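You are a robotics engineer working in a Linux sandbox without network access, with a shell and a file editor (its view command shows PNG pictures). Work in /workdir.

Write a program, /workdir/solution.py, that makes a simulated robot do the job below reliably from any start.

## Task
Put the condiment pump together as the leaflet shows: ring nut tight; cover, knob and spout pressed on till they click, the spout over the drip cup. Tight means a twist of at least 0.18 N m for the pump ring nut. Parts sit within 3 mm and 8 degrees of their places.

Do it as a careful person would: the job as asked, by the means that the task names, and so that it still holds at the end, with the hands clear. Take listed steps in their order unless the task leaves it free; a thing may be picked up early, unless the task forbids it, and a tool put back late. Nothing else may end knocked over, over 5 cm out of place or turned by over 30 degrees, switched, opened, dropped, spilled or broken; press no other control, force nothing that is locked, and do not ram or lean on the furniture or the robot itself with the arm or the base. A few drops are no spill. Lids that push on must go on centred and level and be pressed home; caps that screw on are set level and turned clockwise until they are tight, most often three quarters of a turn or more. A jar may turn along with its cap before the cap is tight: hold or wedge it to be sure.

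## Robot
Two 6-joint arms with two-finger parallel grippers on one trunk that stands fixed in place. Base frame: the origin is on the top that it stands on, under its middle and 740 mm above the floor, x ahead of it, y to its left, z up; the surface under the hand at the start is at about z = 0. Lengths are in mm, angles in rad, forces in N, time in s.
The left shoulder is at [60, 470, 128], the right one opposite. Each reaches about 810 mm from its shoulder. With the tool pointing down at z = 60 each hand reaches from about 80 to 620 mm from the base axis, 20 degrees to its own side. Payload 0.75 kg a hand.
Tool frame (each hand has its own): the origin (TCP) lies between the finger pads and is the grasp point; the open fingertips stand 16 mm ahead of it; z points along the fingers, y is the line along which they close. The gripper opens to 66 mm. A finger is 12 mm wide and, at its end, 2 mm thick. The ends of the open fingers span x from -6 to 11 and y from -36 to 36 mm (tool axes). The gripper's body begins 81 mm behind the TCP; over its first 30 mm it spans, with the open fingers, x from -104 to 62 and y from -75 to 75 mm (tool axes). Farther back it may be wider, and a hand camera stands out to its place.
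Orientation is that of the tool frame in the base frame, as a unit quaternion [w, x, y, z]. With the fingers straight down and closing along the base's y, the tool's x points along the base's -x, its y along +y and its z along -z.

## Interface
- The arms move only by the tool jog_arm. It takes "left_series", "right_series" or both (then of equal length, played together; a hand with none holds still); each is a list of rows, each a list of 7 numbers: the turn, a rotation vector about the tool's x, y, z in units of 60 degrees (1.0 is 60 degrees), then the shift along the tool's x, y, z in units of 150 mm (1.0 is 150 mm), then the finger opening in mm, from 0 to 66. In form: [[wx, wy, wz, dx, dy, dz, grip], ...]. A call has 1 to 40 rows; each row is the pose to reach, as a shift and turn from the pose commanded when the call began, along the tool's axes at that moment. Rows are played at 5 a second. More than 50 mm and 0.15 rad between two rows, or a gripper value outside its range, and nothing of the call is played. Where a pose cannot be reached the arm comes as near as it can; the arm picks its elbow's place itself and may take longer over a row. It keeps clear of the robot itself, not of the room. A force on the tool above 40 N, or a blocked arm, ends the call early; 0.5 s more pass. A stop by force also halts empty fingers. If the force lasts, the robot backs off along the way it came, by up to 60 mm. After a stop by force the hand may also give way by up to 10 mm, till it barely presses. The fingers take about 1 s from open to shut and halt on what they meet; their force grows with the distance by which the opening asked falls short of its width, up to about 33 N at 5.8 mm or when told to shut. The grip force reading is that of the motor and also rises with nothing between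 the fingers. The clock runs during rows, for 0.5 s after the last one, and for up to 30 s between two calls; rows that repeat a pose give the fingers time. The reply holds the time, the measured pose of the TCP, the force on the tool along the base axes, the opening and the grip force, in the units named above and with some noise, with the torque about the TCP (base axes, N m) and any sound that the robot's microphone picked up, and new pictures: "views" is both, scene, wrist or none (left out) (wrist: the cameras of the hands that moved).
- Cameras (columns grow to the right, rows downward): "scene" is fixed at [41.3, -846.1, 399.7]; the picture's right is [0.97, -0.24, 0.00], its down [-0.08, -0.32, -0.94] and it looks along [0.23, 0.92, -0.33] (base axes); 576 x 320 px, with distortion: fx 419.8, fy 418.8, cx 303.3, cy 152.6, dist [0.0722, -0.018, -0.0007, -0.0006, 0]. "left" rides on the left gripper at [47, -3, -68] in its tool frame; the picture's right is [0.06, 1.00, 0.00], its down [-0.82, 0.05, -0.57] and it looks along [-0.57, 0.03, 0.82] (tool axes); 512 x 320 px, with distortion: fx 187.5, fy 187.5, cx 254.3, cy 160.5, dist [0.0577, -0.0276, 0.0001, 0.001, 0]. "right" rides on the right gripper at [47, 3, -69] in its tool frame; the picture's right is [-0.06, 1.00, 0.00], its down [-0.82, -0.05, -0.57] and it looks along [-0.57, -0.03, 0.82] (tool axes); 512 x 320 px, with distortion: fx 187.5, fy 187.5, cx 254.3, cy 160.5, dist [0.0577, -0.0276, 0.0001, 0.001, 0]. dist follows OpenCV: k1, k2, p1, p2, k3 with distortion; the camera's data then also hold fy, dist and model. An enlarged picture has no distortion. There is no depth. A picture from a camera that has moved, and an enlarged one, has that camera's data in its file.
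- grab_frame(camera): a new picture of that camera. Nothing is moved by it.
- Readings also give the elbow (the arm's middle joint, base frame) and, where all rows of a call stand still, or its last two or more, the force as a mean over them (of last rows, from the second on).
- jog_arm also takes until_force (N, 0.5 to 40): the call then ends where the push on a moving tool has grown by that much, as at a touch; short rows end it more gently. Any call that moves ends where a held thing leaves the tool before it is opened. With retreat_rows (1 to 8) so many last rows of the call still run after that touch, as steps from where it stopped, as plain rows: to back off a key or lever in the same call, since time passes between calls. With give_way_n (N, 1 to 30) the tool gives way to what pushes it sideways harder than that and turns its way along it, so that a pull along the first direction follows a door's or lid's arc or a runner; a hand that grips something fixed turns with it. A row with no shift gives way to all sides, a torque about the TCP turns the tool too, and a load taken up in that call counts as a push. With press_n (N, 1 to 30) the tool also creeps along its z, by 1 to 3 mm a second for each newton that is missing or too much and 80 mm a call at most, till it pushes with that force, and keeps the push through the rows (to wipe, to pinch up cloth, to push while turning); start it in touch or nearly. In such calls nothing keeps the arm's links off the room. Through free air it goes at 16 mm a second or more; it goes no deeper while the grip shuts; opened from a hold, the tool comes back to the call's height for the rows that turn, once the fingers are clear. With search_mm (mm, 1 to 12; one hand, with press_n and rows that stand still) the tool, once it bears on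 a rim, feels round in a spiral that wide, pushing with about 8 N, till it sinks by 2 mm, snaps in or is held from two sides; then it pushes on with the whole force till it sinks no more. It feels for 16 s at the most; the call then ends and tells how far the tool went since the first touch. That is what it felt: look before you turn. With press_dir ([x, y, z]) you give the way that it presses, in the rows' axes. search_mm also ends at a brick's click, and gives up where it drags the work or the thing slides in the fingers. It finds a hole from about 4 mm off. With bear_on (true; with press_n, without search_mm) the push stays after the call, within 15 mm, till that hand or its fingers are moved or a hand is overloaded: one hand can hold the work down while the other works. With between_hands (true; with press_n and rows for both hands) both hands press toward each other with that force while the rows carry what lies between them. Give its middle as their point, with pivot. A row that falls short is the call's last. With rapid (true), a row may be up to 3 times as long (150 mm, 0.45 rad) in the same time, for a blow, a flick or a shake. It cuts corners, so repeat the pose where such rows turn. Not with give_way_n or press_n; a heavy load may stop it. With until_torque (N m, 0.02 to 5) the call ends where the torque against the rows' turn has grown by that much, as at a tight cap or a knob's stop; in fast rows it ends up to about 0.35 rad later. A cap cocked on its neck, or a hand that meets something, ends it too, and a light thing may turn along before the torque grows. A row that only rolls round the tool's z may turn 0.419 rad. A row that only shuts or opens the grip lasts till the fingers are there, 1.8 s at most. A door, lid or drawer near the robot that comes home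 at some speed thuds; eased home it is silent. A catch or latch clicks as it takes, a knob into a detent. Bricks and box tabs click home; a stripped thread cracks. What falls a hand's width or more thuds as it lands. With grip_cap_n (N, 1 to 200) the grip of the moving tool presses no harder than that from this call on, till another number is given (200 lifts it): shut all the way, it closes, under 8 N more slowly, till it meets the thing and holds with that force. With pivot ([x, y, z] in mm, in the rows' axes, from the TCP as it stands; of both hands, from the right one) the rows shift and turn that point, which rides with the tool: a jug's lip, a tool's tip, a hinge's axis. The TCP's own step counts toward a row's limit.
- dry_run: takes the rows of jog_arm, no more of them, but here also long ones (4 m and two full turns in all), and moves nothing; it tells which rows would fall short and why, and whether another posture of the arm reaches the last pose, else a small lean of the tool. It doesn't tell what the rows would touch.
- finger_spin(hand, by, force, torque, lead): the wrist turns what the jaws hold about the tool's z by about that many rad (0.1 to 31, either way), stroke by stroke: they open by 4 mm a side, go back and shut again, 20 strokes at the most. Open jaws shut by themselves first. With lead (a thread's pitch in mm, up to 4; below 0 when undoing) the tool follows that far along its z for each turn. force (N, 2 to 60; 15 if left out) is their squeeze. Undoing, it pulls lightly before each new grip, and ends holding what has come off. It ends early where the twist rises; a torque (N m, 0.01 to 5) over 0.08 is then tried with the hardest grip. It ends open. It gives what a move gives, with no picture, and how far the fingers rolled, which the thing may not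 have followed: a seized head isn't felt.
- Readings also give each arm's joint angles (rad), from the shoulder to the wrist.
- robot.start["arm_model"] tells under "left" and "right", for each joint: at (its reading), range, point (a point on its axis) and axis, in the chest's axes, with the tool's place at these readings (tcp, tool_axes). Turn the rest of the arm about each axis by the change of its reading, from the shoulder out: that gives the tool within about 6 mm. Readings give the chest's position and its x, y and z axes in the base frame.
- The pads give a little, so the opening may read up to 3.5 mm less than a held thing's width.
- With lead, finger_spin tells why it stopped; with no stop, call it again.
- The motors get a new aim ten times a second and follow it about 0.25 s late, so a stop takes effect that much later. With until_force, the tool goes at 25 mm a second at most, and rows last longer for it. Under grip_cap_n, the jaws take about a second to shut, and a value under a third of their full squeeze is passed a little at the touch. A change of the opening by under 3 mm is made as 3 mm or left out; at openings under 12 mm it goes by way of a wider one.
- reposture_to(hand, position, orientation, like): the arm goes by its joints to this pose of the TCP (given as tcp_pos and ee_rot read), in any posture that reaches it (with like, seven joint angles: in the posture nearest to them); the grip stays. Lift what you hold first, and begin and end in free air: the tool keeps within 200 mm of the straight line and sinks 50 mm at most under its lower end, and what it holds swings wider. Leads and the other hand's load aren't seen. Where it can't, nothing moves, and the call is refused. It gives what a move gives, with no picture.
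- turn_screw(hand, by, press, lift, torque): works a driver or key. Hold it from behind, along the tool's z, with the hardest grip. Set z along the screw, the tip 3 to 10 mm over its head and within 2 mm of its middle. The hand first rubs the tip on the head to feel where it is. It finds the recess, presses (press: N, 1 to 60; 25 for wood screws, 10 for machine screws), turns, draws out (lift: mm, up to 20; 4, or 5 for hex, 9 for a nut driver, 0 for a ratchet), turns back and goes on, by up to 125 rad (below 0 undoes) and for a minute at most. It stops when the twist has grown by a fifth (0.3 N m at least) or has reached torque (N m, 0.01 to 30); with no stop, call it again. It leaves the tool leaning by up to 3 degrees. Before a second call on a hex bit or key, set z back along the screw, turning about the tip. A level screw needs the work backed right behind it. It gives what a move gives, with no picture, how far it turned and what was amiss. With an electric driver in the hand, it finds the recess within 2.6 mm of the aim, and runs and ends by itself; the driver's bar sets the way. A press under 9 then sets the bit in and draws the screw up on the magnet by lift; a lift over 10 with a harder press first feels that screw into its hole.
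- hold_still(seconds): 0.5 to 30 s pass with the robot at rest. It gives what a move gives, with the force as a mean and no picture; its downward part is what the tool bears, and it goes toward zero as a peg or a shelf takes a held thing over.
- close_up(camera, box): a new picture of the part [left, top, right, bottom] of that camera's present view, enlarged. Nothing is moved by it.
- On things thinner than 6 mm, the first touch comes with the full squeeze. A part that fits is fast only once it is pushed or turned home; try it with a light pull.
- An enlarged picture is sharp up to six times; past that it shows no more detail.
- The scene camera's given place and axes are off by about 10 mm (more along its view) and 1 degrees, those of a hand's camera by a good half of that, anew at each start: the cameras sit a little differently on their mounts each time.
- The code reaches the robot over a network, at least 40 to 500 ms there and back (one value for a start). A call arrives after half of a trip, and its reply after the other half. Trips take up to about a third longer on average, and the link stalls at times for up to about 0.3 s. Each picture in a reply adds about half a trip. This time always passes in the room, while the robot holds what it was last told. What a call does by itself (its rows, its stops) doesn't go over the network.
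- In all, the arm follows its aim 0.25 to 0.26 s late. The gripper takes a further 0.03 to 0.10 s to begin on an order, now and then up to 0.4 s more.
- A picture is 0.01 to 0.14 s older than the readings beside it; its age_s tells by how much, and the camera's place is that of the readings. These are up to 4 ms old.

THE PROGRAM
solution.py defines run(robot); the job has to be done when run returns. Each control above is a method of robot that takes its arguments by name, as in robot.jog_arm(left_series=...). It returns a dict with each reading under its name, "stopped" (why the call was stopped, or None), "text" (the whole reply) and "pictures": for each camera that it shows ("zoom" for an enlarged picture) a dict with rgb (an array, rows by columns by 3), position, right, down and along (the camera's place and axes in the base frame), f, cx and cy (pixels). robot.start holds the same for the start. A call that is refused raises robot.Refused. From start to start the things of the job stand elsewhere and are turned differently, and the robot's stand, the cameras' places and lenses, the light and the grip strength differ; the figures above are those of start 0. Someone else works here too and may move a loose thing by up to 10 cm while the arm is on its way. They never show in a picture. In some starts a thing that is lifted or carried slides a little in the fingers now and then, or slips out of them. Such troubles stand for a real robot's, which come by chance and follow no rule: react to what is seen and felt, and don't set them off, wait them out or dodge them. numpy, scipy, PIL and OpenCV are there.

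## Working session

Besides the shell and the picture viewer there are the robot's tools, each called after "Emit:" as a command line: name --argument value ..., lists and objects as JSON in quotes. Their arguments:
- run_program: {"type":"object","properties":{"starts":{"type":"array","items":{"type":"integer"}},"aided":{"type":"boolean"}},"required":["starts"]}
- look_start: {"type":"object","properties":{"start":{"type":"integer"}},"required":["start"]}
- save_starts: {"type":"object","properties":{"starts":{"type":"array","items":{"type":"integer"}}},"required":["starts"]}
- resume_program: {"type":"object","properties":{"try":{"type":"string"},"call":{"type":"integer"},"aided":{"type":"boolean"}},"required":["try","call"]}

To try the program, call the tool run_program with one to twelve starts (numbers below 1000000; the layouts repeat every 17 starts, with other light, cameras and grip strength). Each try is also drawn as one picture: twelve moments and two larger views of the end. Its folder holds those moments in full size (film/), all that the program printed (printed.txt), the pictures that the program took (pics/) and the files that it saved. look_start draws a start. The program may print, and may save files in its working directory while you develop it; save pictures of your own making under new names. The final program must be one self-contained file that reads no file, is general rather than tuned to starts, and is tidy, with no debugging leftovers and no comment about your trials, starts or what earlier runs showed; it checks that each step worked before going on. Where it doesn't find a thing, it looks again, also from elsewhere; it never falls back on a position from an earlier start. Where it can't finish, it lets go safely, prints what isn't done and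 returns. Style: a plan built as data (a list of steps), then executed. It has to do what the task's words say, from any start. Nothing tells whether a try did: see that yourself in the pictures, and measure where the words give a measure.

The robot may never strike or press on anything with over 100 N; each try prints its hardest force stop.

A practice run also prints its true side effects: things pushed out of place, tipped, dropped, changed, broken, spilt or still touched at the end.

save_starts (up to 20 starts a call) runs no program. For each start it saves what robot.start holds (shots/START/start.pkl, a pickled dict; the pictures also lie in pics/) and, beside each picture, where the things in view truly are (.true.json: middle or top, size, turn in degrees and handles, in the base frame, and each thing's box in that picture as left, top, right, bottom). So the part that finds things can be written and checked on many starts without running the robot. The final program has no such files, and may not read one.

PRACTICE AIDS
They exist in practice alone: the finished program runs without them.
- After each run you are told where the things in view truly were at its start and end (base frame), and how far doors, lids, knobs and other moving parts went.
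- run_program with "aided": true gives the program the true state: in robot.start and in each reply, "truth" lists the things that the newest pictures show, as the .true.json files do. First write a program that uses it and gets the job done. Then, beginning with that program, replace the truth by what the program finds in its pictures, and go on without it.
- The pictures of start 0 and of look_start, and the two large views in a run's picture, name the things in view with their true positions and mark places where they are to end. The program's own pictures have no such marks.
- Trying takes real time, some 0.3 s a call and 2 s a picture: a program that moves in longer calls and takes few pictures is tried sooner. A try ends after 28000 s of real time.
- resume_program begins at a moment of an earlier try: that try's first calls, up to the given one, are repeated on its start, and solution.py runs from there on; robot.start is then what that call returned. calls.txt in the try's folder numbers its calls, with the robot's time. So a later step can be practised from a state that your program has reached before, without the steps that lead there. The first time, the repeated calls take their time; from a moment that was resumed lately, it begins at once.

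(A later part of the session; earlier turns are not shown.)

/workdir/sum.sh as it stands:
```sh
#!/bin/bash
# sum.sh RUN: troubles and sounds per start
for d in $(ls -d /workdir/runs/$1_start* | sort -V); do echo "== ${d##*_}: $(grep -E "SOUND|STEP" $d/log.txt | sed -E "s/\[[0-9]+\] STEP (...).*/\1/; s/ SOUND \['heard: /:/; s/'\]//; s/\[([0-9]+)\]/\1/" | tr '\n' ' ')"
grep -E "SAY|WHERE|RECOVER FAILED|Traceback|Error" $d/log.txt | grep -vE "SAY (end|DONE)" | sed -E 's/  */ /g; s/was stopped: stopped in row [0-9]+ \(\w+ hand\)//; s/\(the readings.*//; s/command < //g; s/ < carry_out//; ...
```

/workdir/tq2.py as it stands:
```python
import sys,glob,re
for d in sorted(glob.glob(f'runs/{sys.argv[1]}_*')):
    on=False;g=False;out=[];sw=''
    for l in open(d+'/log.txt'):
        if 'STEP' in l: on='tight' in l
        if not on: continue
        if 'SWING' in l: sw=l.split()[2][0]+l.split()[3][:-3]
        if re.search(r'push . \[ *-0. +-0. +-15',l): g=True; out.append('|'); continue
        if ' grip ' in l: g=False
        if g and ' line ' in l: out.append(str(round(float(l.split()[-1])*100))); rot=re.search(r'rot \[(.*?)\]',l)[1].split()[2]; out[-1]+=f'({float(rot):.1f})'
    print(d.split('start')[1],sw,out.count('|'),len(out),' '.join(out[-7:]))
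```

Emit:
run_program --starts '[100,101,102,103,104,105,106,107,108,109,110,111]' --aided true

```text
start 100: the program ran to its end; ended at 2137 s after 910 calls; force stops 0; side effects: none; picture: runs/048_start100/film.png
truly, at the start (base frame, mm): pump jar middle [286.0, -6.0, 56.0], turned -96.0 degrees; pump barrel middle [474.0, 398.0, 62.0], turned -41.0 degrees; valve ball middle [175.0, 402.0, 11.0], turned 66.0 degrees; pump spring middle [402.0, 317.0, 32.0], turned -151.0 degrees; pump plunger middle [382.0, -220.0, 49.0], turned 90.0 degrees; portion collar middle [304.0, -250.0, 12.0], turned 7.0 degrees; drip cup middle [382.0, -305.0, 19.0], turned -1.0 degrees; pump cover middle [272.0, 265.0, 20.0], turned -55.0 degrees; pump ring nut middle [237.0, -220.0, 17.0], turned -90.0 degrees; pump knob middle [199.0, -296.0, 18.0], turned -99.0 degrees; pump spout middle [344.0, -369.0, 30.0], turned -110.0 degrees; condiment pump leaflet middle [597.0, 10.0, 133.0], turned -90.0 degrees; green drying tray middle [327.0, -295.0, 8.0], turned -90.0 degrees; blue drying tray middle [327.0, 315.0, 15.0], turned -90.0 degrees
truly, at the end (base frame, mm): pump jar middle [286.0, -6.0, 56.0], turned -96.0 degrees; pump barrel middle [321.0, -9.0, 89.0], turned -93.0 degrees; valve ball middle [321.0, -9.0, 41.0], turned -10.0 degrees; pump spring middle [322.0, -9.0, 81.0], turned -85.0 degrees; pump plunger middle [321.0, -9.0, 153.0], turned 112.0 degrees; portion collar middle [321.0, -9.0, 159.0], turned -119.0 degrees; drip cup middle [222.0, 1.0, 27.0], turned 175.0 degrees; pump cover middle [321.0, -10.0, 120.0], turned -96.0 degrees; pump ring nut middle [321.0, -10.0, 139.0], turned 166.0 degrees; pump knob middle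 [321.0, -9.0, 202.0], turned 152.0 degrees; pump spout middle [251.0, -3.0, 145.0], turned -95.0 degrees; blue drying tray middle [327.0, 315.0, 15.0], turned -90.0 degrees; green drying tray middle [327.0, -295.0, 8.0], turned -90.0 degrees
DONE
RIGHT []
end 910 2059

start 101: the program ran to its end; ended at 2099 s after 956 calls; force stops 0; side effects: none; picture: runs/048_start101/film.png
truly, at the start (base frame, mm): pump jar middle [295.0, 45.0, 56.0], turned -118.0 degrees; pump barrel middle [409.0, 297.0, 62.0], turned -149.0 degrees; valve ball middle [135.0, 356.0, 7.0], turned -98.0 degrees; pump spring middle [476.0, 396.0, 32.0], turned 45.0 degrees; pump plunger middle [382.0, -220.0, 49.0], turned 90.0 degrees; portion collar middle [359.0, -320.0, 12.0], turned -154.0 degrees; drip cup middle [454.0, -218.0, 19.0], turned 38.0 degrees; pump cover middle [272.0, 265.0, 20.0], turned -55.0 degrees; pump ring nut middle [251.0, -280.0, 17.0], turned 148.0 degrees; pump knob middle [237.0, -355.0, 18.0], turned 162.0 degrees; pump spout middle [344.0, -369.0, 30.0], turned -110.0 degrees; green drying tray middle [327.0, -295.0, 8.0], turned -90.0 degrees; condiment pump leaflet middle [597.0, 10.0, 133.0], turned -90.0 degrees; blue drying tray middle [327.0, 315.0, 15.0], turned -90.0 degrees
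truly, at the end (base frame, mm): pump jar middle [295.0, 45.0, 56.0], turned -117.0 degrees; pump barrel middle [327.0, 28.0, 89.0], turned 119.0 degrees; valve ball middle [327.0, 28.0, 41.0], turned 138.0 degrees; pump spring middle [326.0, 28.0, 81.0], turned 111.0 degrees; pump plunger middle [326.0, 28.0, 153.0], turned -163.0 degrees; portion collar middle [326.0, 28.0, 159.0], turned 118.0 degrees; drip cup middle [237.0, 74.0, 27.0], turned -20.0 degrees; pump cover middle [326.0, 29.0, 120.0], turned -118.0 degrees; pump ring nut middle [326.0, 29.0, 139.0], turned 21.0 degrees; pump knob middle [326.0, 28.0, 202.0], turned 120.0 degrees; pump spout middle [264.0, 63.0, 145.0], turned -119.0 degrees; green drying tray middle [327.0, -295.0, 8.0], turned -90.0 degrees; blue drying tray middle [327.0, 315.0, 15.0], turned -90.0 degrees
DONE
RIGHT []
end 956 2020

start 102: the program ran to its end; ended at 2341 s after 955 calls; force stops 0; side effects: none; picture: runs/048_start102/film.png
truly, at the start (base frame, mm): pump jar middle [285.0, 31.0, 56.0], turned -115.0 degrees; pump barrel middle [390.0, 241.0, 62.0], turned -124.0 degrees; pump spring middle [372.0, 428.0, 32.0], turned 150.0 degrees; pump plunger middle [382.0, -220.0, 49.0], turned 90.0 degrees; portion collar middle [315.0, -286.0, 12.0], turned 153.0 degrees; drip cup middle [414.0, -305.0, 19.0], turned 70.0 degrees; pump cover middle [249.0, 284.0, 20.0], turned -107.0 degrees; pump ring nut middle [204.0, -225.0, 17.0], turned 57.0 degrees; pump knob middle [237.0, -356.0, 18.0], turned -2.0 degrees; pump spout middle [344.0, -369.0, 30.0], turned -110.0 degrees; condiment pump leaflet middle [597.0, 10.0, 133.0], turned -90.0 degrees; green drying tray middle [327.0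, -295.0, 8.0], turned -90.0 degrees; blue drying tray middle [327.0, 315.0, 15.0], turned -90.0 degrees
truly, at the end (base frame, mm): pump jar middle [285.0, 31.0, 56.0], turned -115.0 degrees; valve ball middle [317.0, 17.0, 41.0], turned -128.0 degrees; pump spring middle [316.0, 16.0, 81.0], turned -169.0 degrees; pump plunger middle [317.0, 16.0, 153.0], turned 125.0 degrees; portion collar middle [317.0, 17.0, 159.0], turned 55.0 degrees; drip cup middle [226.0, 59.0, 27.0], turned 121.0 degrees; pump cover middle [317.0, 16.0, 120.0], turned -115.0 degrees; pump ring nut middle [317.0, 16.0, 139.0], turned -54.0 degrees; pump knob middle [317.0, 16.0, 202.0], turned -101.0 degrees; pump spout middle [253.0, 46.0, 145.0], turned -116.0 degrees; blue drying tray middle [327.0, 315.0, 15.0], turned -90.0 degrees; green drying tray middle [327.0, -295.0, 8.0], turned -90.0 degrees
DONE
RIGHT []
end 955 2130

start 103: the program ran to its end; ended at 2179 s after 877 calls; force stops 0; side effects: none; picture: runs/048_start103/film.png
truly, at the start (base frame, mm): pump jar middle [339.0, -60.0, 56.0], turned -120.0 degrees; pump barrel middle [330.0, 333.0, 62.0], turned -90.0 degrees; valve ball middle [137.0, 137.0, 7.0], turned -12.0 degrees; pump spring middle [408.0, 247.0, 32.0], turned 83.0 degrees; pump plunger middle [382.0, -270.0, 49.0], turned 90.0 degrees; portion collar middle [279.0, -418.0, 12.0], turned -29.0 degrees; drip cup middle [429.0, -393.0, 19.0], turned 11.0 degrees; pump cover middle [221.0, 206.0, 20.0], turned -1.0 degrees; pump ring nut middle [274.0, -275.0, 17.0], turned 120.0 degrees; pump knob middle [184.0, -341.0, 18.0], turned 35.0 degrees; pump spout middle [399.0, -490.0, 15.0], turned -99.0 degrees;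 green drying tray middle [327.0, -345.0, 8.0], turned -90.0 degrees; blue drying tray middle [327.0, 265.0, 15.0], turned -90.0 degrees
truly, at the end (base frame, mm): pump jar middle [338.0, -61.0, 56.0], turned -120.0 degrees; pump barrel middle [368.0, -78.0, 89.0], turned -59.0 degrees; pump spring middle [368.0, -78.0, 81.0], turned 126.0 degrees; pump plunger middle [368.0, -79.0, 153.0], turned 120.0 degrees; portion collar middle [369.0, -78.0, 159.0], turned -74.0 degrees; drip cup middle [281.0, -29.0, 27.0], turned 101.0 degrees; pump cover middle [369.0, -78.0, 120.0], turned -120.0 degrees; pump ring nut middle [369.0, -78.0, 139.0], turned 21.0 degrees; pump knob middle [368.0, -79.0, 202.0], turned -54.0 degrees; pump spout middle [308.0, -43.0, 145.0], turned -121.0 degrees; green drying tray middle [327.0, -345.0, 8.0], turned -90.0 degrees; blue drying tray middle [327.0, 265.0, 15.0], turned -90.0 degrees
DONE
RIGHT []
end 877 1876

start 104: the program ran to its end; ended at 2484 s after 1119 calls; force stops 0; side effects: none; picture: runs/048_start104/film.png
truly, at the start (base frame, mm): pump jar middle [328.0, 14.0, 56.0], turned -99.0 degrees; pump barrel middle [433.0, 417.0, 62.0], turned 41.0 degrees; pump spring middle [392.0, 263.0, 32.0], turned 41.0 degrees; pump plunger middle [382.0, -220.0, 49.0], turned 90.0 degrees; portion collar middle [466.0, -213.0, 12.0], turned 138.0 degrees; drip cup middle [296.0, -271.0, 19.0], turned -40.0 degrees; pump cover middle [242.0, 282.0, 20.0], turned 65.0 degrees; pump ring nut middle [274.0, -184.0, 17.0], turned -128.0 degrees; pump knob middle [97.0, -270.0, 14.0], turned 50.0 degrees; pump spout middle [344.0, -369.0, 30.0], turned -110.0 degrees; green drying tray middle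 [327.0, -295.0, 8.0], turned -90.0 degrees; condiment pump leaflet middle [597.0, 10.0, 133.0], turned -90.0 degrees; blue drying tray middle [327.0, 315.0, 15.0], turned -90.0 degrees
truly, at the end (base frame, mm): pump jar middle [329.0, 14.0, 56.0], turned -99.0 degrees; pump barrel middle [364.0, 8.0, 89.0], turned 4.0 degrees; valve ball middle [364.0, 8.0, 41.0], turned -95.0 degrees; pump spring middle [364.0, 9.0, 81.0], turned -51.0 degrees; pump plunger middle [363.0, 9.0, 153.0], turned 96.0 degrees; portion collar middle [364.0, 9.0, 159.0], turned -97.0 degrees; drip cup middle [264.0, 24.0, 27.0], turned 42.0 degrees; pump cover middle [363.0, 9.0, 120.0], turned -99.0 degrees; pump ring nut middle [363.0, 9.0, 139.0], turned 93.0 degrees; pump knob middle [363.0, 9.0, 202.0], turned -158.0 degrees; pump spout middle [293.0, 20.0, 145.0], turned -99.0 degrees; blue drying tray middle [327.0, 315.0, 15.0], turned -90.0 degrees; green drying tray middle [328.0, -295.0, 8.0], turned -90.0 degrees
DONE
RIGHT []
end 1119 2153

start 105: the program ran to its end; ended at 2038 s after 927 calls; force stops 0; side effects: none; picture: runs/048_start105/film.png
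truly, at the start (base frame, mm): pump jar middle [360.0, -45.0, 56.0], turned -94.0 degrees; pump barrel middle [320.0, 426.0, 62.0], turned -69.0 degrees; valve ball middle [197.0, 382.0, 11.0], turned 169.0 degrees; pump spring middle [448.0, 299.0, 32.0], turned 0.0 degrees; pump plunger middle [382.0, -220.0, 49.0], turned 90.0 degrees; portion collar middle [441.0, -329.0, 12.0], turned -97.0 degrees; drip cup middle [447.0, -249.0, 19.0], turned -143.0 degrees; pump cover middle [272.0, 265.0, 20.0], turned -55.0 degrees; pump ring nut middle [201.0, -201.0, 17.0], turned -54.0 degrees; pump knob middle [76.0, -294.0, 14.0], turned 112.0 degrees; pump spout middle [344.0, -369.0, 30.0], turned -110.0 degrees; green drying tray middle [327.0, -295.0, 8.0], turned -90.0 degrees; condiment pump leaflet middle [597.0, 10.0, 133.0], turned -90.0 degrees; blue drying tray middle [327.0, 315.0, 15.0], turned -90.0 degrees
truly, at the end (base frame, mm): pump jar middle [359.0, -47.0, 56.0], turned -94.0 degrees; pump barrel middle [393.0, -49.0, 89.0], turned -179.0 degrees; valve ball middle [393.0, -49.0, 41.0], turned -84.0 degrees; pump spring middle [393.0, -49.0, 81.0], turned -115.0 degrees; pump plunger middle [394.0, -49.0, 153.0], turned 116.0 degrees; portion collar middle [394.0, -49.0, 159.0], turned -144.0 degrees; drip cup middle [295.0, -41.0, 27.0], turned -87.0 degrees; pump cover middle [394.0, -49.0, 120.0], turned -94.0 degrees; pump ring nut middle [394.0, -49.0, 139.0], turned 157.0 degrees; pump knob middle [394.0, -49.0, 202.0], turned 19.0 degrees; pump spout middle [324.0, -45.0, 145.0], turned -94.0 degrees; blue drying tray middle [327.0, 315.0, 15.0], turned -90.0 degrees; green drying tray middle [327.0, -295.0, 8.0], turned -90.0 degrees
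DONE
RIGHT []
end 927 1950

start 106: the program ran to its end; ended at 2029 s after 913 calls; force stops 0; side effects: none; picture: runs/048_start106/film.png
truly, at the start (base frame, mm): pump jar middle [337.0, -45.0, 56.0], turned -79.0 degrees; pump barrel middle [451.0, 316.0, 62.0], turned 5.0 degrees; pump spring middle [287.0, 435.0, 32.0], turned 30.0 degrees; pump plunger middle [382.0, -220.0, 49.0], turned 90.0 degrees; portion collar middle [294.0, -261.0, 12.0], turned -153.0 degrees; drip cup middle [447.0, -402.0, 19.0], turned -31.0 degrees; pump cover middle [219.0, 290.0, 20.0], turned -90.0 degrees; pump ring nut middle [240.0, -196.0, 17.0], turned -48.0 degrees; pump knob middle [207.0, -327.0, 18.0], turned -2.0 degrees; pump spout middle [344.0, -369.0, 30.0], turned -110.0 degrees; green drying tray middle [327.0, -295.0, 8.0], turned -90.0 degrees; condiment pump leaflet middle [597.0, 10.0, 133.0], turned -90.0 degrees; blue drying tray middle [327.0, 315.0, 15.0], turned -90.0 degrees
truly, at the end (base frame, mm): pump jar middle [337.0, -46.0, 56.0], turned -80.0 degrees; pump barrel middle [371.0, -39.0, 89.0], turned -9.0 degrees; valve ball middle [371.0, -39.0, 41.0], turned -25.0 degrees; pump spring middle [371.0, -39.0, 81.0], turned 120.0 degrees; pump plunger middle [371.0, -39.0, 153.0], turned 116.0 degrees; portion collar middle [371.0, -39.0, 159.0], turned 98.0 degrees; drip cup middle [274.0, -57.0, 27.0], turned -35.0 degrees; pump cover middle [371.0, -39.0, 120.0], turned -79.0 degrees; pump ring nut middle [371.0, -39.0, 139.0], turned -109.0 degrees; pump knob middle [371.0, -39.0, 202.0], turned -125.0 degrees; pump spout middle [302.0, -52.0, 145.0], turned -80.0 degrees; blue drying tray middle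 [327.0, 315.0, 15.0], turned -90.0 degrees; green drying tray middle [327.0, -295.0, 8.0], turned -90.0 degrees
DONE
RIGHT []
end 913 1861

start 107: the program ran to its end; ended at 2235 s after 997 calls; force stops 0; side effects: none; picture: runs/048_start107/film.png
truly, at the start (base frame, mm): pump jar middle [355.0, 7.0, 56.0], turned -120.0 degrees; pump barrel middle [446.0, 312.0, 62.0], turned -113.0 degrees; pump spring middle [293.0, 418.0, 32.0], turned -149.0 degrees; pump plunger middle [382.0, -220.0, 49.0], turned 90.0 degrees; portion collar middle [437.0, -346.0, 12.0], turned -148.0 degrees; drip cup middle [333.0, -295.0, 19.0], turned 140.0 degrees; pump cover middle [262.0, 263.0, 20.0], turned 20.0 degrees; pump ring nut middle [270.0, -202.0, 17.0], turned 75.0 degrees; pump knob middle [218.0, -278.0, 18.0], turned 76.0 degrees; pump spout middle [344.0, -369.0, 30.0], turned -110.0 degrees; condiment pump leaflet middle [597.0, 10.0, 133.0], turned -90.0 degrees; green drying tray middle [327.0, -295.0, 8.0], turned -90.0 degrees; blue drying tray middle [327.0, 315.0, 15.0], turned -90.0 degrees
truly, at the end (base frame, mm): pump jar middle [355.0, 6.0, 56.0], turned -121.0 degrees; pump barrel middle [386.0, -12.0, 89.0], turned -158.0 degrees; valve ball middle [386.0, -12.0, 41.0], turned -75.0 degrees; pump spring middle [386.0, -12.0, 81.0], turned -56.0 degrees; pump plunger middle [386.0, -12.0, 153.0], turned 149.0 degrees; portion collar middle [385.0, -12.0, 159.0], turned 151.0 degrees; drip cup middle [298.0, 39.0, 27.0], turned -56.0 degrees; pump cover middle [385.0, -12.0, 120.0], turned -121.0 degrees; pump ring nut middle [385.0, -12.0, 139.0], turned -58.0 degrees; pump knob middle [386.0, -12.0, 202.0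], turned -60.0 degrees; pump spout middle [325.0, 25.0, 145.0], turned -123.0 degrees; green drying tray middle [327.0, -295.0, 8.0], turned -90.0 degrees; blue drying tray middle [327.0, 315.0, 15.0], turned -90.0 degrees
DONE
RIGHT []
end 997 2058

start 108: the program ran to its end; ended at 2173 s after 1015 calls; force stops 0; side effects: none; picture: runs/048_start108/film.png
truly, at the start (base frame, mm): pump jar middle [339.0, 11.0, 56.0], turned -58.0 degrees; pump barrel middle [352.0, 331.0, 62.0], turned 121.0 degrees; valve ball middle [267.0, 443.0, 11.0], turned 54.0 degrees; pump spring middle [353.0, 278.0, 32.0], turned -39.0 degrees; pump plunger middle [382.0, -220.0, 49.0], turned 90.0 degrees; portion collar middle [312.0, -220.0, 12.0], turned 90.0 degrees; drip cup middle [309.0, -278.0, 19.0], turned 44.0 degrees; pump cover middle [223.0, 270.0, 20.0], turned 118.0 degrees; pump ring nut middle [237.0, -220.0, 17.0], turned -90.0 degrees; pump spout middle [344.0, -369.0, 30.0], turned -110.0 degrees; green drying tray middle [327.0, -295.0, 8.0], turned -90.0 degrees; condiment pump leaflet middle [597.0, 10.0, 133.0], turned -90.0 degrees; blue drying tray middle [327.0, 315.0, 15.0], turned -90.0 degrees
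truly, at the end (base frame, mm): pump jar middle [340.0, 11.0, 56.0], turned -58.0 degrees; pump barrel middle [369.0, 30.0, 89.0], turned 46.0 degrees; valve ball middle [369.0, 30.0, 41.0], turned -176.0 degrees; pump plunger middle [369.0, 29.0, 153.0], turned 92.0 degrees; portion collar middle [369.0, 29.0, 159.0], turned 4.0 degrees; drip cup middle [284.0, -23.0, 27.0], turned -45.0 degrees; pump cover middle [369.0, 29.0, 120.0], turned -58.0 degrees; pump ring nut middle [369.0, 29.0, 139.0], turned 113.0 degrees; pump knob middle [369.0, 29.0, 202.0], turned -37.0 degrees; pump spout middle [309.0, -8.0, 145.0], turned -58.0 degrees; blue drying tray middle [327.0, 315.0, 15.0], turned -90.0 degrees; green drying tray middle [328.0, -294.0, 8.0], turned -90.0 degrees
DONE
RIGHT []
end 1015 1999

start 109: the program ran to its end; ended at 2266 s after 992 calls; force stops 0; side effects: none; picture: runs/048_start109/film.png
truly, at the start (base frame, mm): pump jar middle [288.0, 84.0, 56.0], turned -72.0 degrees; pump barrel middle [456.0, 284.0, 62.0], turned -141.0 degrees; valve ball middle [229.0, 471.0, 11.0], turned 104.0 degrees; pump spring middle [452.0, 410.0, 32.0], turned 173.0 degrees; pump plunger middle [353.0, -170.0, 49.0], turned 84.0 degrees; portion collar middle [377.0, -307.0, 12.0], turned 130.0 degrees; drip cup middle [309.0, -222.0, 19.0], turned -22.0 degrees; pump cover middle [272.0, 315.0, 20.0], turned -55.0 degrees; pump ring nut middle [209.0, -156.0, 17.0], turned -96.0 degrees; pump knob middle [192.0, -274.0, 18.0], turned 16.0 degrees; pump spout middle [303.0, -388.0, 14.0], turned -120.0 degrees; green drying tray middle [291.0, -239.0, 8.0], turned -96.0 degrees; condiment pump leaflet middle [597.0,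 60.0, 133.0], turned -90.0 degrees; blue drying tray middle [327.0, 365.0, 15.0], turned -90.0 degrees
truly, at the end (base frame, mm): pump jar middle [289.0, 84.0, 56.0], turned -72.0 degrees; pump barrel middle [323.0, 95.0, 89.0], turned -166.0 degrees; valve ball middle [323.0, 95.0, 41.0], turned 111.0 degrees; pump spring middle [322.0, 96.0, 81.0], turned 135.0 degrees; portion collar middle [322.0, 95.0, 159.0], turned 77.0 degrees; drip cup middle [227.0, 65.0, 27.0], turned -95.0 degrees; pump cover middle [322.0, 95.0, 120.0], turned -72.0 degrees; pump ring nut middle [322.0, 95.0, 139.0], turned 167.0 degrees; pump knob middle [322.0, 95.0, 202.0], turned -116.0 degrees; pump spout middle [255.0, 73.0, 145.0], turned -72.0 degrees; blue drying tray middle [327.0, 365.0, 15.0], turned -90.0 degrees; green drying tray middle [292.0, -239.0, 8.0], turned -96.0 degrees
DONE
RIGHT []
end 992 2077

start 110: the program ran to its end; ended at 2080 s after 964 calls; force stops 0; side effects: none; picture: runs/048_start110/film.png
truly, at the start (base frame, mm): pump jar middle [296.0, 6.0, 56.0], turned -74.0 degrees; pump barrel middle [318.0, 424.0, 62.0], turned -139.0 degrees; pump spring middle [430.0, 318.0, 32.0], turned -50.0 degrees; pump plunger middle [382.0, -220.0, 49.0], turned 90.0 degrees; portion collar middle [312.0, -220.0, 12.0], turned 90.0 degrees; drip cup middle [360.0, -280.0, 19.0], turned 48.0 degrees; pump cover middle [237.0, 270.0, 20.0], turned -27.0 degrees; pump ring nut middle [247.0, -242.0, 17.0], turned -91.0 degrees; pump knob middle [181.0, -337.0, 18.0], turned 21.0 degrees; pump spout middle [391.0, -432.0, 15.0], turned -149.0 degrees; green drying tray middle [327.0, -295.0, 8.0], turned -90.0 degrees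; blue drying tray middle [327.0, 315.0, 15.0], turned -90.0 degrees; condiment pump leaflet middle [597.0, 10.0, 133.0], turned -90.0 degrees
truly, at the end (base frame, mm): pump jar middle [296.0, 7.0, 56.0], turned -74.0 degrees; pump barrel middle [330.0, 17.0, 89.0], turned 130.0 degrees; valve ball middle [330.0, 17.0, 41.0], turned -14.0 degrees; pump spring middle [330.0, 16.0, 81.0], turned -3.0 degrees; pump plunger middle [330.0, 16.0, 153.0], turned 118.0 degrees; portion collar middle [330.0, 16.0, 159.0], turned -29.0 degrees; drip cup middle [234.0, -12.0, 27.0], turned -29.0 degrees; pump cover middle [330.0, 16.0, 120.0], turned -74.0 degrees; pump ring nut middle [330.0, 16.0, 139.0], turned 82.0 degrees; pump knob middle [330.0, 16.0, 202.0], turned -83.0 degrees; pump spout middle [262.0, -3.0, 145.0], turned -74.0 degrees; green drying tray middle [327.0, -295.0, 8.0], turned -90.0 degrees; blue drying tray middle [327.0, 315.0, 15.0], turned -90.0 degrees
DONE
RIGHT []
end 964 1928

start 111: the program ran to its end; ended at 2239 s after 949 calls; force stops 0; side effects: none; picture: runs/048_start111/film.png
truly, at the start (base frame, mm): pump jar middle [307.0, -53.0, 56.0], turned -112.0 degrees; pump barrel middle [321.0, 337.0, 62.0], turned -25.0 degrees; valve ball middle [144.0, 177.0, 7.0], turned 59.0 degrees; pump spring middle [371.0, 188.0, 32.0], turned 22.0 degrees; pump plunger middle [382.0, -270.0, 49.0], turned 90.0 degrees; portion collar middle [434.0, -398.0, 12.0], turned -107.0 degrees; drip cup middle [462.0, -348.0, 19.0], turned -4.0 degrees; pump cover middle [249.0, 229.0, 20.0], turned 2.0 degrees; pump ring nut middle [212.0, -248.0, 17.0], turned -139.0 degrees; pump knob middle [180.0, -335.0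, 18.0], turned 86.0 degrees; pump spout middle [442.0, -473.0, 12.0], turned 156.0 degrees; green drying tray middle [327.0, -345.0, 8.0], turned -90.0 degrees; blue drying tray middle [327.0, 265.0, 15.0], turned -90.0 degrees
truly, at the end (base frame, mm): pump jar middle [307.0, -54.0, 56.0], turned -113.0 degrees; pump barrel middle [339.0, -68.0, 89.0], turned -37.0 degrees; pump plunger middle [339.0, -68.0, 153.0], turned 155.0 degrees; portion collar middle [339.0, -67.0, 159.0], turned -128.0 degrees; drip cup middle [247.0, -28.0, 27.0], turned 94.0 degrees; pump cover middle [339.0, -67.0, 120.0], turned -114.0 degrees; pump ring nut middle [339.0, -67.0, 139.0], turned 138.0 degrees; pump knob middle [339.0, -68.0, 202.0], turned 3.0 degrees; pump spout middle [274.0, -39.0, 145.0], turned -113.0 degrees; green drying tray middle [327.0, -345.0, 8.0], turned -90.0 degrees; blue drying tray middle [327.0, 265.0, 15.0], turned -90.0 degrees
DONE
RIGHT []
end 949 1965
```

```bash
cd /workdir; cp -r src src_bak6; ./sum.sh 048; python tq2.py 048
```

```text
== start100: cov 194:snap bar bal 292:thud spr plu nut tig col kno 747:snap cup spo 897:snap 
[200] SAY cover: clicked home
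[621] SAY nut: tight at 0.46 N m
[753] SAY knob: clicked home
[903] SAY spout: clicked home
[910] SAY RIGHT []
== start101: cov 199:snap bar bal 298:thud spr plu nut tig col kno 724:snap cup spo 942:snap 
[205] SAY cover: clicked home
[593] SAY nut: tight at 0.54 N m
[730] SAY knob: clicked home
[948] SAY spout: clicked home
[956] SAY RIGHT []
== start102: cov 202:snap bar bal spr plu nut tig col kno 727:snap cup spo 941:snap 
[208] SAY cover: clicked home
[611] SAY nut: tight at 0.56 N m
[733] SAY knob: clicked home
[947] SAY spout: clicked home
[955] SAY RIGHT []
== start103: cov 214:snap bar bal 324:thud spr plu nut tig col kno 722:snap cup spo 864:snap 
[220] SAY cover: clicked home
[618] SAY nut: tight at 0.46 N m
[728] SAY knob: clicked home
[870] SAY spout: clicked home
[877] SAY RIGHT []
== start104: cov 221:snap bar bal spr plu nut tig col kno 985:snap cup spo 1106:snap 
[227] SAY cover: clicked home
[666] SAY nut: tight at 0.36 N m
[931] SAY knob: the knob did not click
    @ require < press_on
[991] SAY knob: clicked home
[1112] SAY spout: clicked home
[1119] SAY RIGHT []
== start105: cov 203:snap bar bal spr plu nut tig col kno 779:snap cup spo 915:snap 
[209] SAY cover: clicked home
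[659] SAY nut: tight at 0.43 N m
[785] SAY knob: clicked home
[921] SAY spout: clicked home
[927] SAY RIGHT []
== start106: cov 212:snap bar bal spr plu nut tig col kno 769:snap cup spo 901:snap 
[218] SAY cover: clicked home
[656] SAY nut: tight at 0.57 N m
[775] SAY knob: clicked home
[907] SAY spout: clicked home
[913] SAY RIGHT []
== start107: cov 197:snap bar bal 300:thud spr plu nut tig col kno 831:snap cup spo 984:snap 
[203] SAY cover: clicked home
[719] SAY nut: tight at 0.78 N m
[837] SAY knob: clicked home
[990] SAY spout: clicked home
[997] SAY RIGHT []
== start108: cov 199:snap bar bal spr plu nut tig col kno 865:snap cup spo 1003:snap 
[205] SAY cover: clicked home
[429] SAY spring: the spring does not go past the barrel
    @ pass_gate < enter < drop_in
[741] SAY nut: tight at 0.56 N m
[871] SAY knob: clicked home
[1009] SAY spout: clicked home
[1015] SAY RIGHT []
== start109: cov 211:snap bar bal 317:thud spr plu nut tig col kno 764:snap cup spo 980:snap 
[217] SAY cover: clicked home
[623] SAY nut: tight at 0.55 N m
[770] SAY knob: clicked home
[882] SAY spout: the right arm : the held thing left the tool; the commanded pose is now the measured one
    @ follow < follow < line < pick_up < fetch < fetch < bring < press_on
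[986] SAY spout: clicked home
[992] SAY RIGHT []
== start110: cov 274:snap bar bal 380:thud spr plu nut tig col kno 831:snap cup spo 951:snap 
[168] SAY cover: the left arm : the held thing left the tool; the commanded pose is now the measured one
    @ follow < follow < travel < bring < press_on
[177] SAY cover: the cover has moved
    @ expect < approach < press_cover < press_on
[206] SAY cover: the cover did not click
    @ require < press_on
[280] SAY cover: clicked home
[712] SAY nut: tight at 0.56 N m
[837] SAY knob: clicked home
[957] SAY spout: clicked home
[964] SAY RIGHT []
== start111: cov 198:snap bar bal 310:thud spr plu nut tig col kno 764:snap cup spo 936:snap 
[204] SAY cover: clicked home
[626] SAY nut: tight at 0.52 N m
[770] SAY knob: clicked home
[942] SAY spout: clicked home
[949] SAY RIGHT []
100 r6 1 7 | 4(-0.5) 9(-0.4) 9(-0.3) 12(-0.8) 36(-2.2) 46(-3.0)
101 l0 1 3 | 35(-2.0) 54(-3.4)
102 l0 1 7 | 5(0.0) 0(-0.3) 0(-0.7) 20(-1.4) 44(-2.7) 56(-3.4)
103 r0 1 8 6(-0.4) -4(-0.0) 1(-0.2) -4(-0.2) 4(-0.6) 26(-2.0) 46(-3.0)
104 l18 1 3 | 54(-3.2) 36(-2.3)
105 r12 1 12 -1(-0.3) 10(-0.5) 7(-0.5) -5(-0.4) 6(-0.4) 31(-1.2) 43(-2.1)
106 r12 1 7 | 4(-0.8) 9(-0.3) 11(-0.5) 19(-1.1) 39(-2.0) 57(-3.1)
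107 r24 1 8 15(0.7) -13(0.3) -13(0.2) 2(0.3) 1(-0.7) 58(-2.1) 78(-3.3)
108 l12 1 6 | 1(0.1) -6(0.4) 2(0.2) 23(-1.0) 56(-2.4)
109 l0 1 3 | 36(-2.4) 55(-3.7)
110 l6 1 16 3(-0.1) 2(-0.0) 4(-0.1) 3(-0.0) 17(-0.8) 36(-2.7) 56(-3.3)
111 r0 1 6 | 4(-0.6) 4(-0.5) 7(-0.7) 31(-1.9) 52(-3.2)
```

```bash
cd /workdir; cat rng.sh; grep -n "STEP\|FAKE" runs/048_start104/log.txt | tail -7; ./rng.sh 048_start104 840 995 170 | grep -v "^.*match" | cut -c1-170 | head -90
```

```text
#!/bin/bash
# rng.sh RUN FROM TO [cols] [all]: log lines of calls FROM..TO
awk -v a=$2 -v b=$3 '{n=substr($1,2)+0} n>=a && n<=b' /workdir/runs/$1/log.txt | ( [ -z "$5" ] && grep -v "  match" || cat ) | sed 's/  */ /g; s/\[ /[/g; s/ \]/]/g' | cut -c1-${4:-150}
973:[672] STEP collar
974:[672] FAKE collar
1102:[756] STEP knob
1103:[756] FAKE knob
1443:[991] STEP cup
1444:[991] FAKE cup
1537:[1046] STEP spout
[840] line r to [357.9 8.6 219.] err [0.33 0.15 6.83] rot [0.17 0.83 0.17] F [0.9 0.5 2.8] gap 38.20 Tz 0.09
[842] REL knob,plunger knob [-0.61 -1.27 12.07 -0.78 0.38 -0.13] [193.0, 233.0] 14 age 0
[843] line r to [359.2 8. 229.1] err [-1.28 -0.17 -0.3] rot [0.16 0.04 0.13] F [-1.9 -3.6 -3.4] gap 38.20 Tz 0.03
[844] line r to [359.2 8. 229.1] err [0.92 -1.77 0.27] rot [-0.05 0.08 -0.07] F [-0.7 -2.7 -1.4] gap 38.20 Tz 0.02
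[845] line r to [359.2 8. 229.1] err [-1.41 0.21 -1.95] rot [-0.19 -0.23 -0.07] F [-4.1 -5.2 -4.5] gap 38.20 Tz 0.03
[846] line r to [359.2 8. 229.1] err [-0.11 0.51 -0.08] rot [-0.09 0.07 0.07] F [1.8 2.1 0.7] gap 38.20 Tz 0.00
[847] line r to [359.2 8. 219.1] err [-0.29 0.53 6.83] rot [0.35 1. -0.03] F [-0.7 -0.5 2.1] gap 38.20 Tz -0.02
[849] REL knob,plunger knob [-1.23 -1.17 11.61 -0.64 0.05 0.1] [193.0, 232.0] 14 age 0
[850] line r to [361.3 9.1 229.] err [-1.37 -0.22 1.96] rot [0.12 -0.05 -0.15] F [-3.3 -7.6 -3.1] gap 38.20 Tz -0.05
[851] line r to [361.3 9.1 229.] err [-0.48 -0.02 -0.76] rot [-0.08 -0.09 0.18] F [-1.5 -4.4 -3.7] gap 38.20 Tz 0.05
[852] line r to [361.3 9.1 219.] err [0.41 0.89 6.49] rot [0.22 0.79 0.19] F [2.3 5.3 4.4] gap 38.20 Tz -0.02
[854] REL knob,plunger knob [-3.62 -2.51 12.11 -0.75 0.44 -0.08] [193.0, 232.0] 14 age 0
[855] line r to [360.7 11.1 229.] err [0.27 0.53 -0.64] rot [0.18 -0.01 -0.09] F [-1.3 -2.4 -2.7] gap 38.20 Tz 0.02
[856] line r to [360.7 11.1 219.] err [1.28 1.06 7.08] rot [0.28 1.07 -0.05] F [4.3 8.4 6.9] gap 38.20 Tz -0.08
[857] REL plunger knob [-2.91 -3.75 11.72 -0.91 0.6 0.17] [194.0, 233.0] 14 age 0
[859] REL knob,plunger knob [-3.55 -4.64 12.52 -0.24 -0.04 0.19] [194.0, 233.0] 14 age 0
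[860] line r to [358.8 11.7 228.9] err [0.07 -0.26 -2.06] rot [-0.03 -0.2 -0.19] F [-2.3 -2.4 -4.5] gap 38.20 Tz 0.06
[861] line r to [358.8 11.7 228.9] err [0.66 0.73 0.41] rot [0.15 0.27 -0.07] F [2. 3.2 0.6] gap 38.20 Tz 0.01
[862] line r to [358.8 11.7 228.9] err [0.25 0.33 0.2] rot [0.08 0.1 -0.05] F [-0.9 -1.7 -2.4] gap 38.20 Tz 0.03
[863] line r to [358.8 11.7 218.9] err [0.67 -0.13 7.52] rot [0.33 1.08 -0.05] F [2.9 5. 5.] gap 38.20 Tz -0.06
[865] REL knob,plunger knob [-1.56 -4.56 12.59 -1.07 0.77 0.12] [194.0, 233.0] 14 age 0
[866] line r to [357. 11. 228.9] err [0.47 -0.38 -0.51] rot [-0.08 -0.06 -0.17] F [-2.3 -3.9 -3.8] gap 38.20 Tz 0.05
[867] line r to [357. 11. 218.9] err [1.07 0.75 7.43] rot [0.26 1. -0.07] F [-0.5 2.1 4.6] gap 38.20 Tz -0.03
[869] REL knob,plunger knob [0.12 -3.73 12.87 -0.96 0.63 0.14] [194.0, 233.0] 14 age 0
[870] line r to [356.3 9.3 228.9] err [0.54 0.05 3.28] rot [0.16 0.66 -0.17] F [3.7 5.7 3.2] gap 38.20 Tz -0.05
[871] line r to [356.3 9.3 228.9] err [0.12 -0.56 1.35] rot [-0.12 -0.01 0.43] F [-2.1 -3.8 -1.7] gap 38.20 Tz -0.05
[872] line r to [356.3 9.3 218.9] err [1.25 0.41 7.37] rot [0.28 0.95 -0.14] F [-1.2 -2.3 1.8] gap 38.20 Tz 0.03
[874] REL knob,plunger knob [0.42 -1.84 12.22 -0.66 0.39 0.16] [194.0, 232.0] 14 age 0
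[875] line r to [357.1 7.4 229.] err [-0.39 -0.55 1.39] rot [0.07 0.11 0.12] F [-2.8 -7.3 -3.] gap 38.20 Tz 0.06
[876] line r to [357.1 7.4 219.] err [0.83 1.6 6.62] rot [0.11 1.14 -0.07] F [2.8 7. 7.5] gap 38.20 Tz -0.02
[878] REL knob,plunger knob [0.48 -0.81 11.58 -0.75 0.55 0.14] [193.0, 232.0] 13 age 0
[879] line r to [359. 6.7 229.] err [0.35 0.23 -0.43] rot [-0.17 -0.17 0.08] F [-0.6 -0.8 -1.] gap 38.20 Tz 0.02
[880] line r to [359. 6.7 219.] err [1.2 0.91 -0.47] rot [-0.05 0.24 -0.03] F [0.7 1.3 0.7] gap 38.20 Tz 0.06
[882] REL knob,plunger knob [-2.57 0.47 4.73 -0.08 0.36 -0.08] [187.0, 225.0] 13 age 0
[883] line r to [359. 9.3 216.9] err [0.76 -1.95 2.59] rot [-0.13 0.16 0.21] F [-0.2 -2.7 0.9] gap 38.20 Tz -0.06
[885] REL knob,plunger knob [-2.6 -1.24 6.24 -0.64 0.5 -0.32] [188.0, 226.0] 13 age 0
[886] line r to [358.9 9.3 217.] err [1.63 -1.22 1.9] rot [-0.26 0.23 -0.16] F [-0.1 0.1 2.] gap 38.20 Tz -0.05
[887] REL plunger knob [-1.99 0.95 4.42 0.04 0.39 0.02] [187.0, 225.0] 13 age 0
[889] REL knob,plunger knob [-1.98 -0. 5.47 -0.04 0.22 0.03] [187.0, 225.0] 13 age 0
[890] line r to [359.1 9.4 216.8] err [1.03 -0.95 4.55] rot [0.12 0.51 0.3] F [-0.1 -0.7 0.9] gap 38.20 Tz 0.01
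[892] REL knob,plunger knob [-2.11 -0.77 7.48 -0.53 0.12 -0.23] [189.0, 227.0] 13 age 0
[893] push r [-0. -0. -8.] tcp [361.44 7.7 217.72] F [-4.47 -8.45 3.03] T [0.04 -0.3 0.04] lag [0. 25. 15. 13. 1. 5.]
[894] push r [-0. -0. -12.] tcp [361.65 7.91 217.38] F [-2.18 -3.45 14.08] T [0.13 -0.08 0.07] lag [1. 36. 29. 12. 1. 8.]
[895] push r [-0. -0. -16.] tcp [361.75 7.81 217.16] F [-1.13 -2.72 18.] T [-0.05 -0.04 0.03] lag [0. 45. 34. 19. 4. 4.]
[896] push r [-0. -0. -20.] tcp [361.64 7.31 216.95] F [-4.54 -8.91 18.21] T [0.23 -0.16 0.08] lag [0. 54. 41. 22. 4. 2.]
[897] push r [-0. -0. -24.] tcp [361.14 7.42 214.43] F [0.01 -0.27 25.] T [-0.01 -0.24 0.04] lag [0. 64. 39. 23. 14. 7.]
[898] push r [-0. -0. -28.] tcp [360.94 7.52 213.81] F [0.84 1.44 30.51] T [-0.2 -0.09 -0.03] lag [-0. 72. 52. 26. 11. 5.]
[899] push r [0. 0. 0.] tcp [360.94 8.31 215.79] F [0.94 2.96 3.61] T [-0.14 -0.06 -0.01] lag [-3. 5. 15. 7. -6. 1.]
[900] grip r 49.80 -> 50.00 0.00
[901] line r to [355.2 4.4 228.9] err [-0.05 1.01 -0.63] rot [-0.03 0.01 0.1] F [4.2 7.9 2.7] gap 50.00 Tz -0.04
[902] line r to [343.6 -3.1 254.7] err [-1.89 2.21 -2.53] rot [-0.11 -0.32 -0.11] F [1.1 4.3 1.7] gap 50.00 Tz -0.06
[903] grip l 60.00 -> 59.80 0.00
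[906] travel r [244. -357. 297.] q [0.54 -1.84 1.6 0. 1.8 0.06] err [-3. -3. 6. 4. -9. -0.]
[907] grip r 66.00 -> 65.90 0.10
[909] travel l [355. 39. 177.] q [-0.91 -1.13 1.3 -0.21 0.89 0.3] err [-1. 2. -7. -1. 6. 1.]
[911] line l to [359. 28.4 155.3] err [-0.36 -0.31 0.75] rot [-0.01 -0.02 0.23] F [-2.1 1.9 -0.5] gap 59.80 Tz 0.03
[913] line l to [363. 18.2 136.2] err [-0.33 0.7 -1.97] rot [0.19 0.26 -0.02] F [0.8 -1.1 -0.9] gap 59.80 Tz 0.00
[915] line l to [362.9 18.2 136.3] err [0.1 0.85 -1.7] rot [0.22 0.25 -0.] F [-1.7 1.7 -2.5] gap 59.80 Tz 0.07
[917] line l to [362.9 18.2 136.2] err [0.41 -0.39 -0.56] rot [-0.15 -0.1 0.06] F [4. -5.2 0.2] gap 59.80 Tz 0.03
[919] line l to [363. 18.2 136.2] err [-0.42 -0.63 0.26] rot [0.07 -0.23 0.12] F [2.1 -3.2 0.3] gap 59.80 Tz -0.01
[921] line l to [363.3 18.1 131.] err [0.2 -0.7 2.51] rot [-0.01 -0.25 0.04] F [2.3 -3.8 1.1] gap 59.80 Tz -0.04
[922] push l [-0. -0. -8.] tcp [363.72 17.08 133.43] F [2.68 -3.7 8.95] T [0.15 0.09 -0.04] lag [-1. 31. 20. 11. 13. -3.]
[923] push l [-0. -0. -12.] tcp [363.62 17.07 133.33] F [3. -4.33 12.54] T [-0.02 0.03 -0.1] lag [-0. 40. 26. 12. 17. 1.]
[924] push l [-0. -0. -16.] tcp [363.24 17.39 133.23] F [0.02 -0.8 12.93] T [-0.25 -0.23 0.07] lag [-0. 48. 34. 12. 14. 1.]
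[925] push l [-0. -0. -20.] tcp [363.24 17.39 133.13] F [3.62 -5.12 21.04] T [0.1 0.22 -0.06] lag [-0. 57. 39. 14. 18. 0.]
[926] push l [-0. -0. -24.] tcp [363.25 17.38 133.13] F [-0.36 -0.45 21.65] T [-0.35 -0.1 0.07] lag [-0. 66. 45. 16. 22. -0.]
[927] push l [-0. -0. -28.] tcp [363.15 17.28 133.03] F [4.2 -5.6 30.39] T [0.08 0.22 -0.17] lag [0. 74. 51. 18. 26. -0.]
[928] push l [0. 0. 0.] tcp [362.97 18.3 133.53] F [-3.1 4.11 -2.28] T [-0.18 -0.07 0.06] lag [-3. 11. 10. 8. -7. -10.]
[929] grip l 60.00 -> 59.80 0.00
[930] line l to [360.3 25.1 146.8] err [-0.34 0.61 -0.39] rot [-0.12 0.32 -0.18] F [0.3 1.3 -2.] gap 59.80 Tz 0.04
[931] line l to [354.5 39.4 172.5] err [-0.61 1.37 -0.28] rot [-0.12 0.18 -0.23] F [-1.3 -0.2 -2.7] gap 59.80 Tz 0.03
[931] SAY knob: the knob did not click
[931] WHERE require < press_on < carry_out
[932] push l [0. 0. 0.] tcp [353.91 40.91 172.35] F [2.88 -3.7 0.56] T [-0.05 0.04 0.] lag [-2. 10. 9. 9. 0. -8.]
[933] grip l 60.00 -> 59.80 0.10
[934] line l to [351.1 47.8 185.4] err [0.28 0.51 1.74] rot [-0.2 -0.17 -0.16] F [4.8 -5.1 1.4] gap 59.80 Tz -0.02
[935] line l to [345.8 62.1 213.3] err [-0.04 1.13 -1.26] rot [-0.28 0.15 -0.19] F [-1. 1.9 -2.6] gap 59.80 Tz 0.04
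[935] RECOVERED [None, None] est-truth [2.24 3.73 -2.36] truth [363.0, 9.0, 203.0] tilt 0 yaw -128.0 est tilt 0.0 yaw 261.0 age 0
[937] travel l [376. 61. 299.] q [-0.83 -0.85 0.39 -0.25 1.79 0.62] err [3. 3. 8. 5. -5. -8.]
[938] grip l 66.00 -> 65.90 0.10
[941] travel l [321. 38. 309.] q [-1.11 -0.92 0.48 0.18 1.76 -0.73] err [-3. -14. 10. 3. -3. -0.]
[942] PLAN direct_hold 9.76
[943] grip l 49.80 -> 49.70 0.10
[945] travel l [358. 35. 255.] q [-0.91 -1.12 1.03 -0.2 1.16 0.26] err [1. 11. -12. -2. 3. -2.]
[947] line l to [360.6 25.9 236.7] err [-0.62 0.92 2.91] rot [0.26 -0.3 0.11] F [5.3 -6.6 3.] gap 49.70 Tz -0.01
[949] line l to [360.5 25.8 236.8] err [-1.65 1.43 1.52] rot [0.07 0.29 0.35] F [-5.7 6.5 -5.1] gap 49.70 Tz -0.01
[951] line l to [360.5 25.8 236.8] err [-0.29 0.21 0.56] rot [0.1 0.06 -0.02] F [-0.1 -0.5 -0.4] gap 49.70 Tz 0.03
[953] line l to [364.3 15.5 217.7] err [-0.02 -0.1 -1.14] rot [0.05 0.35 0.01] F [-0.5 0.5 -1.] gap 49.70 Tz -0.02
[955] line l to [364.2 15.6 217.7] err [0.73 -1.41 0.01] rot [-0.21 -0.08 -0.03] F [4.7 -6.3 2.5] gap 49.70 Tz -0.09
[957] line l to [364.2 15.6 217.7] err [-0.27 -0.9 -1.79] rot [-0.02 0.08 0.02] F [6.7 -8.3 2.4] gap 49.70 Tz -0.04
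```

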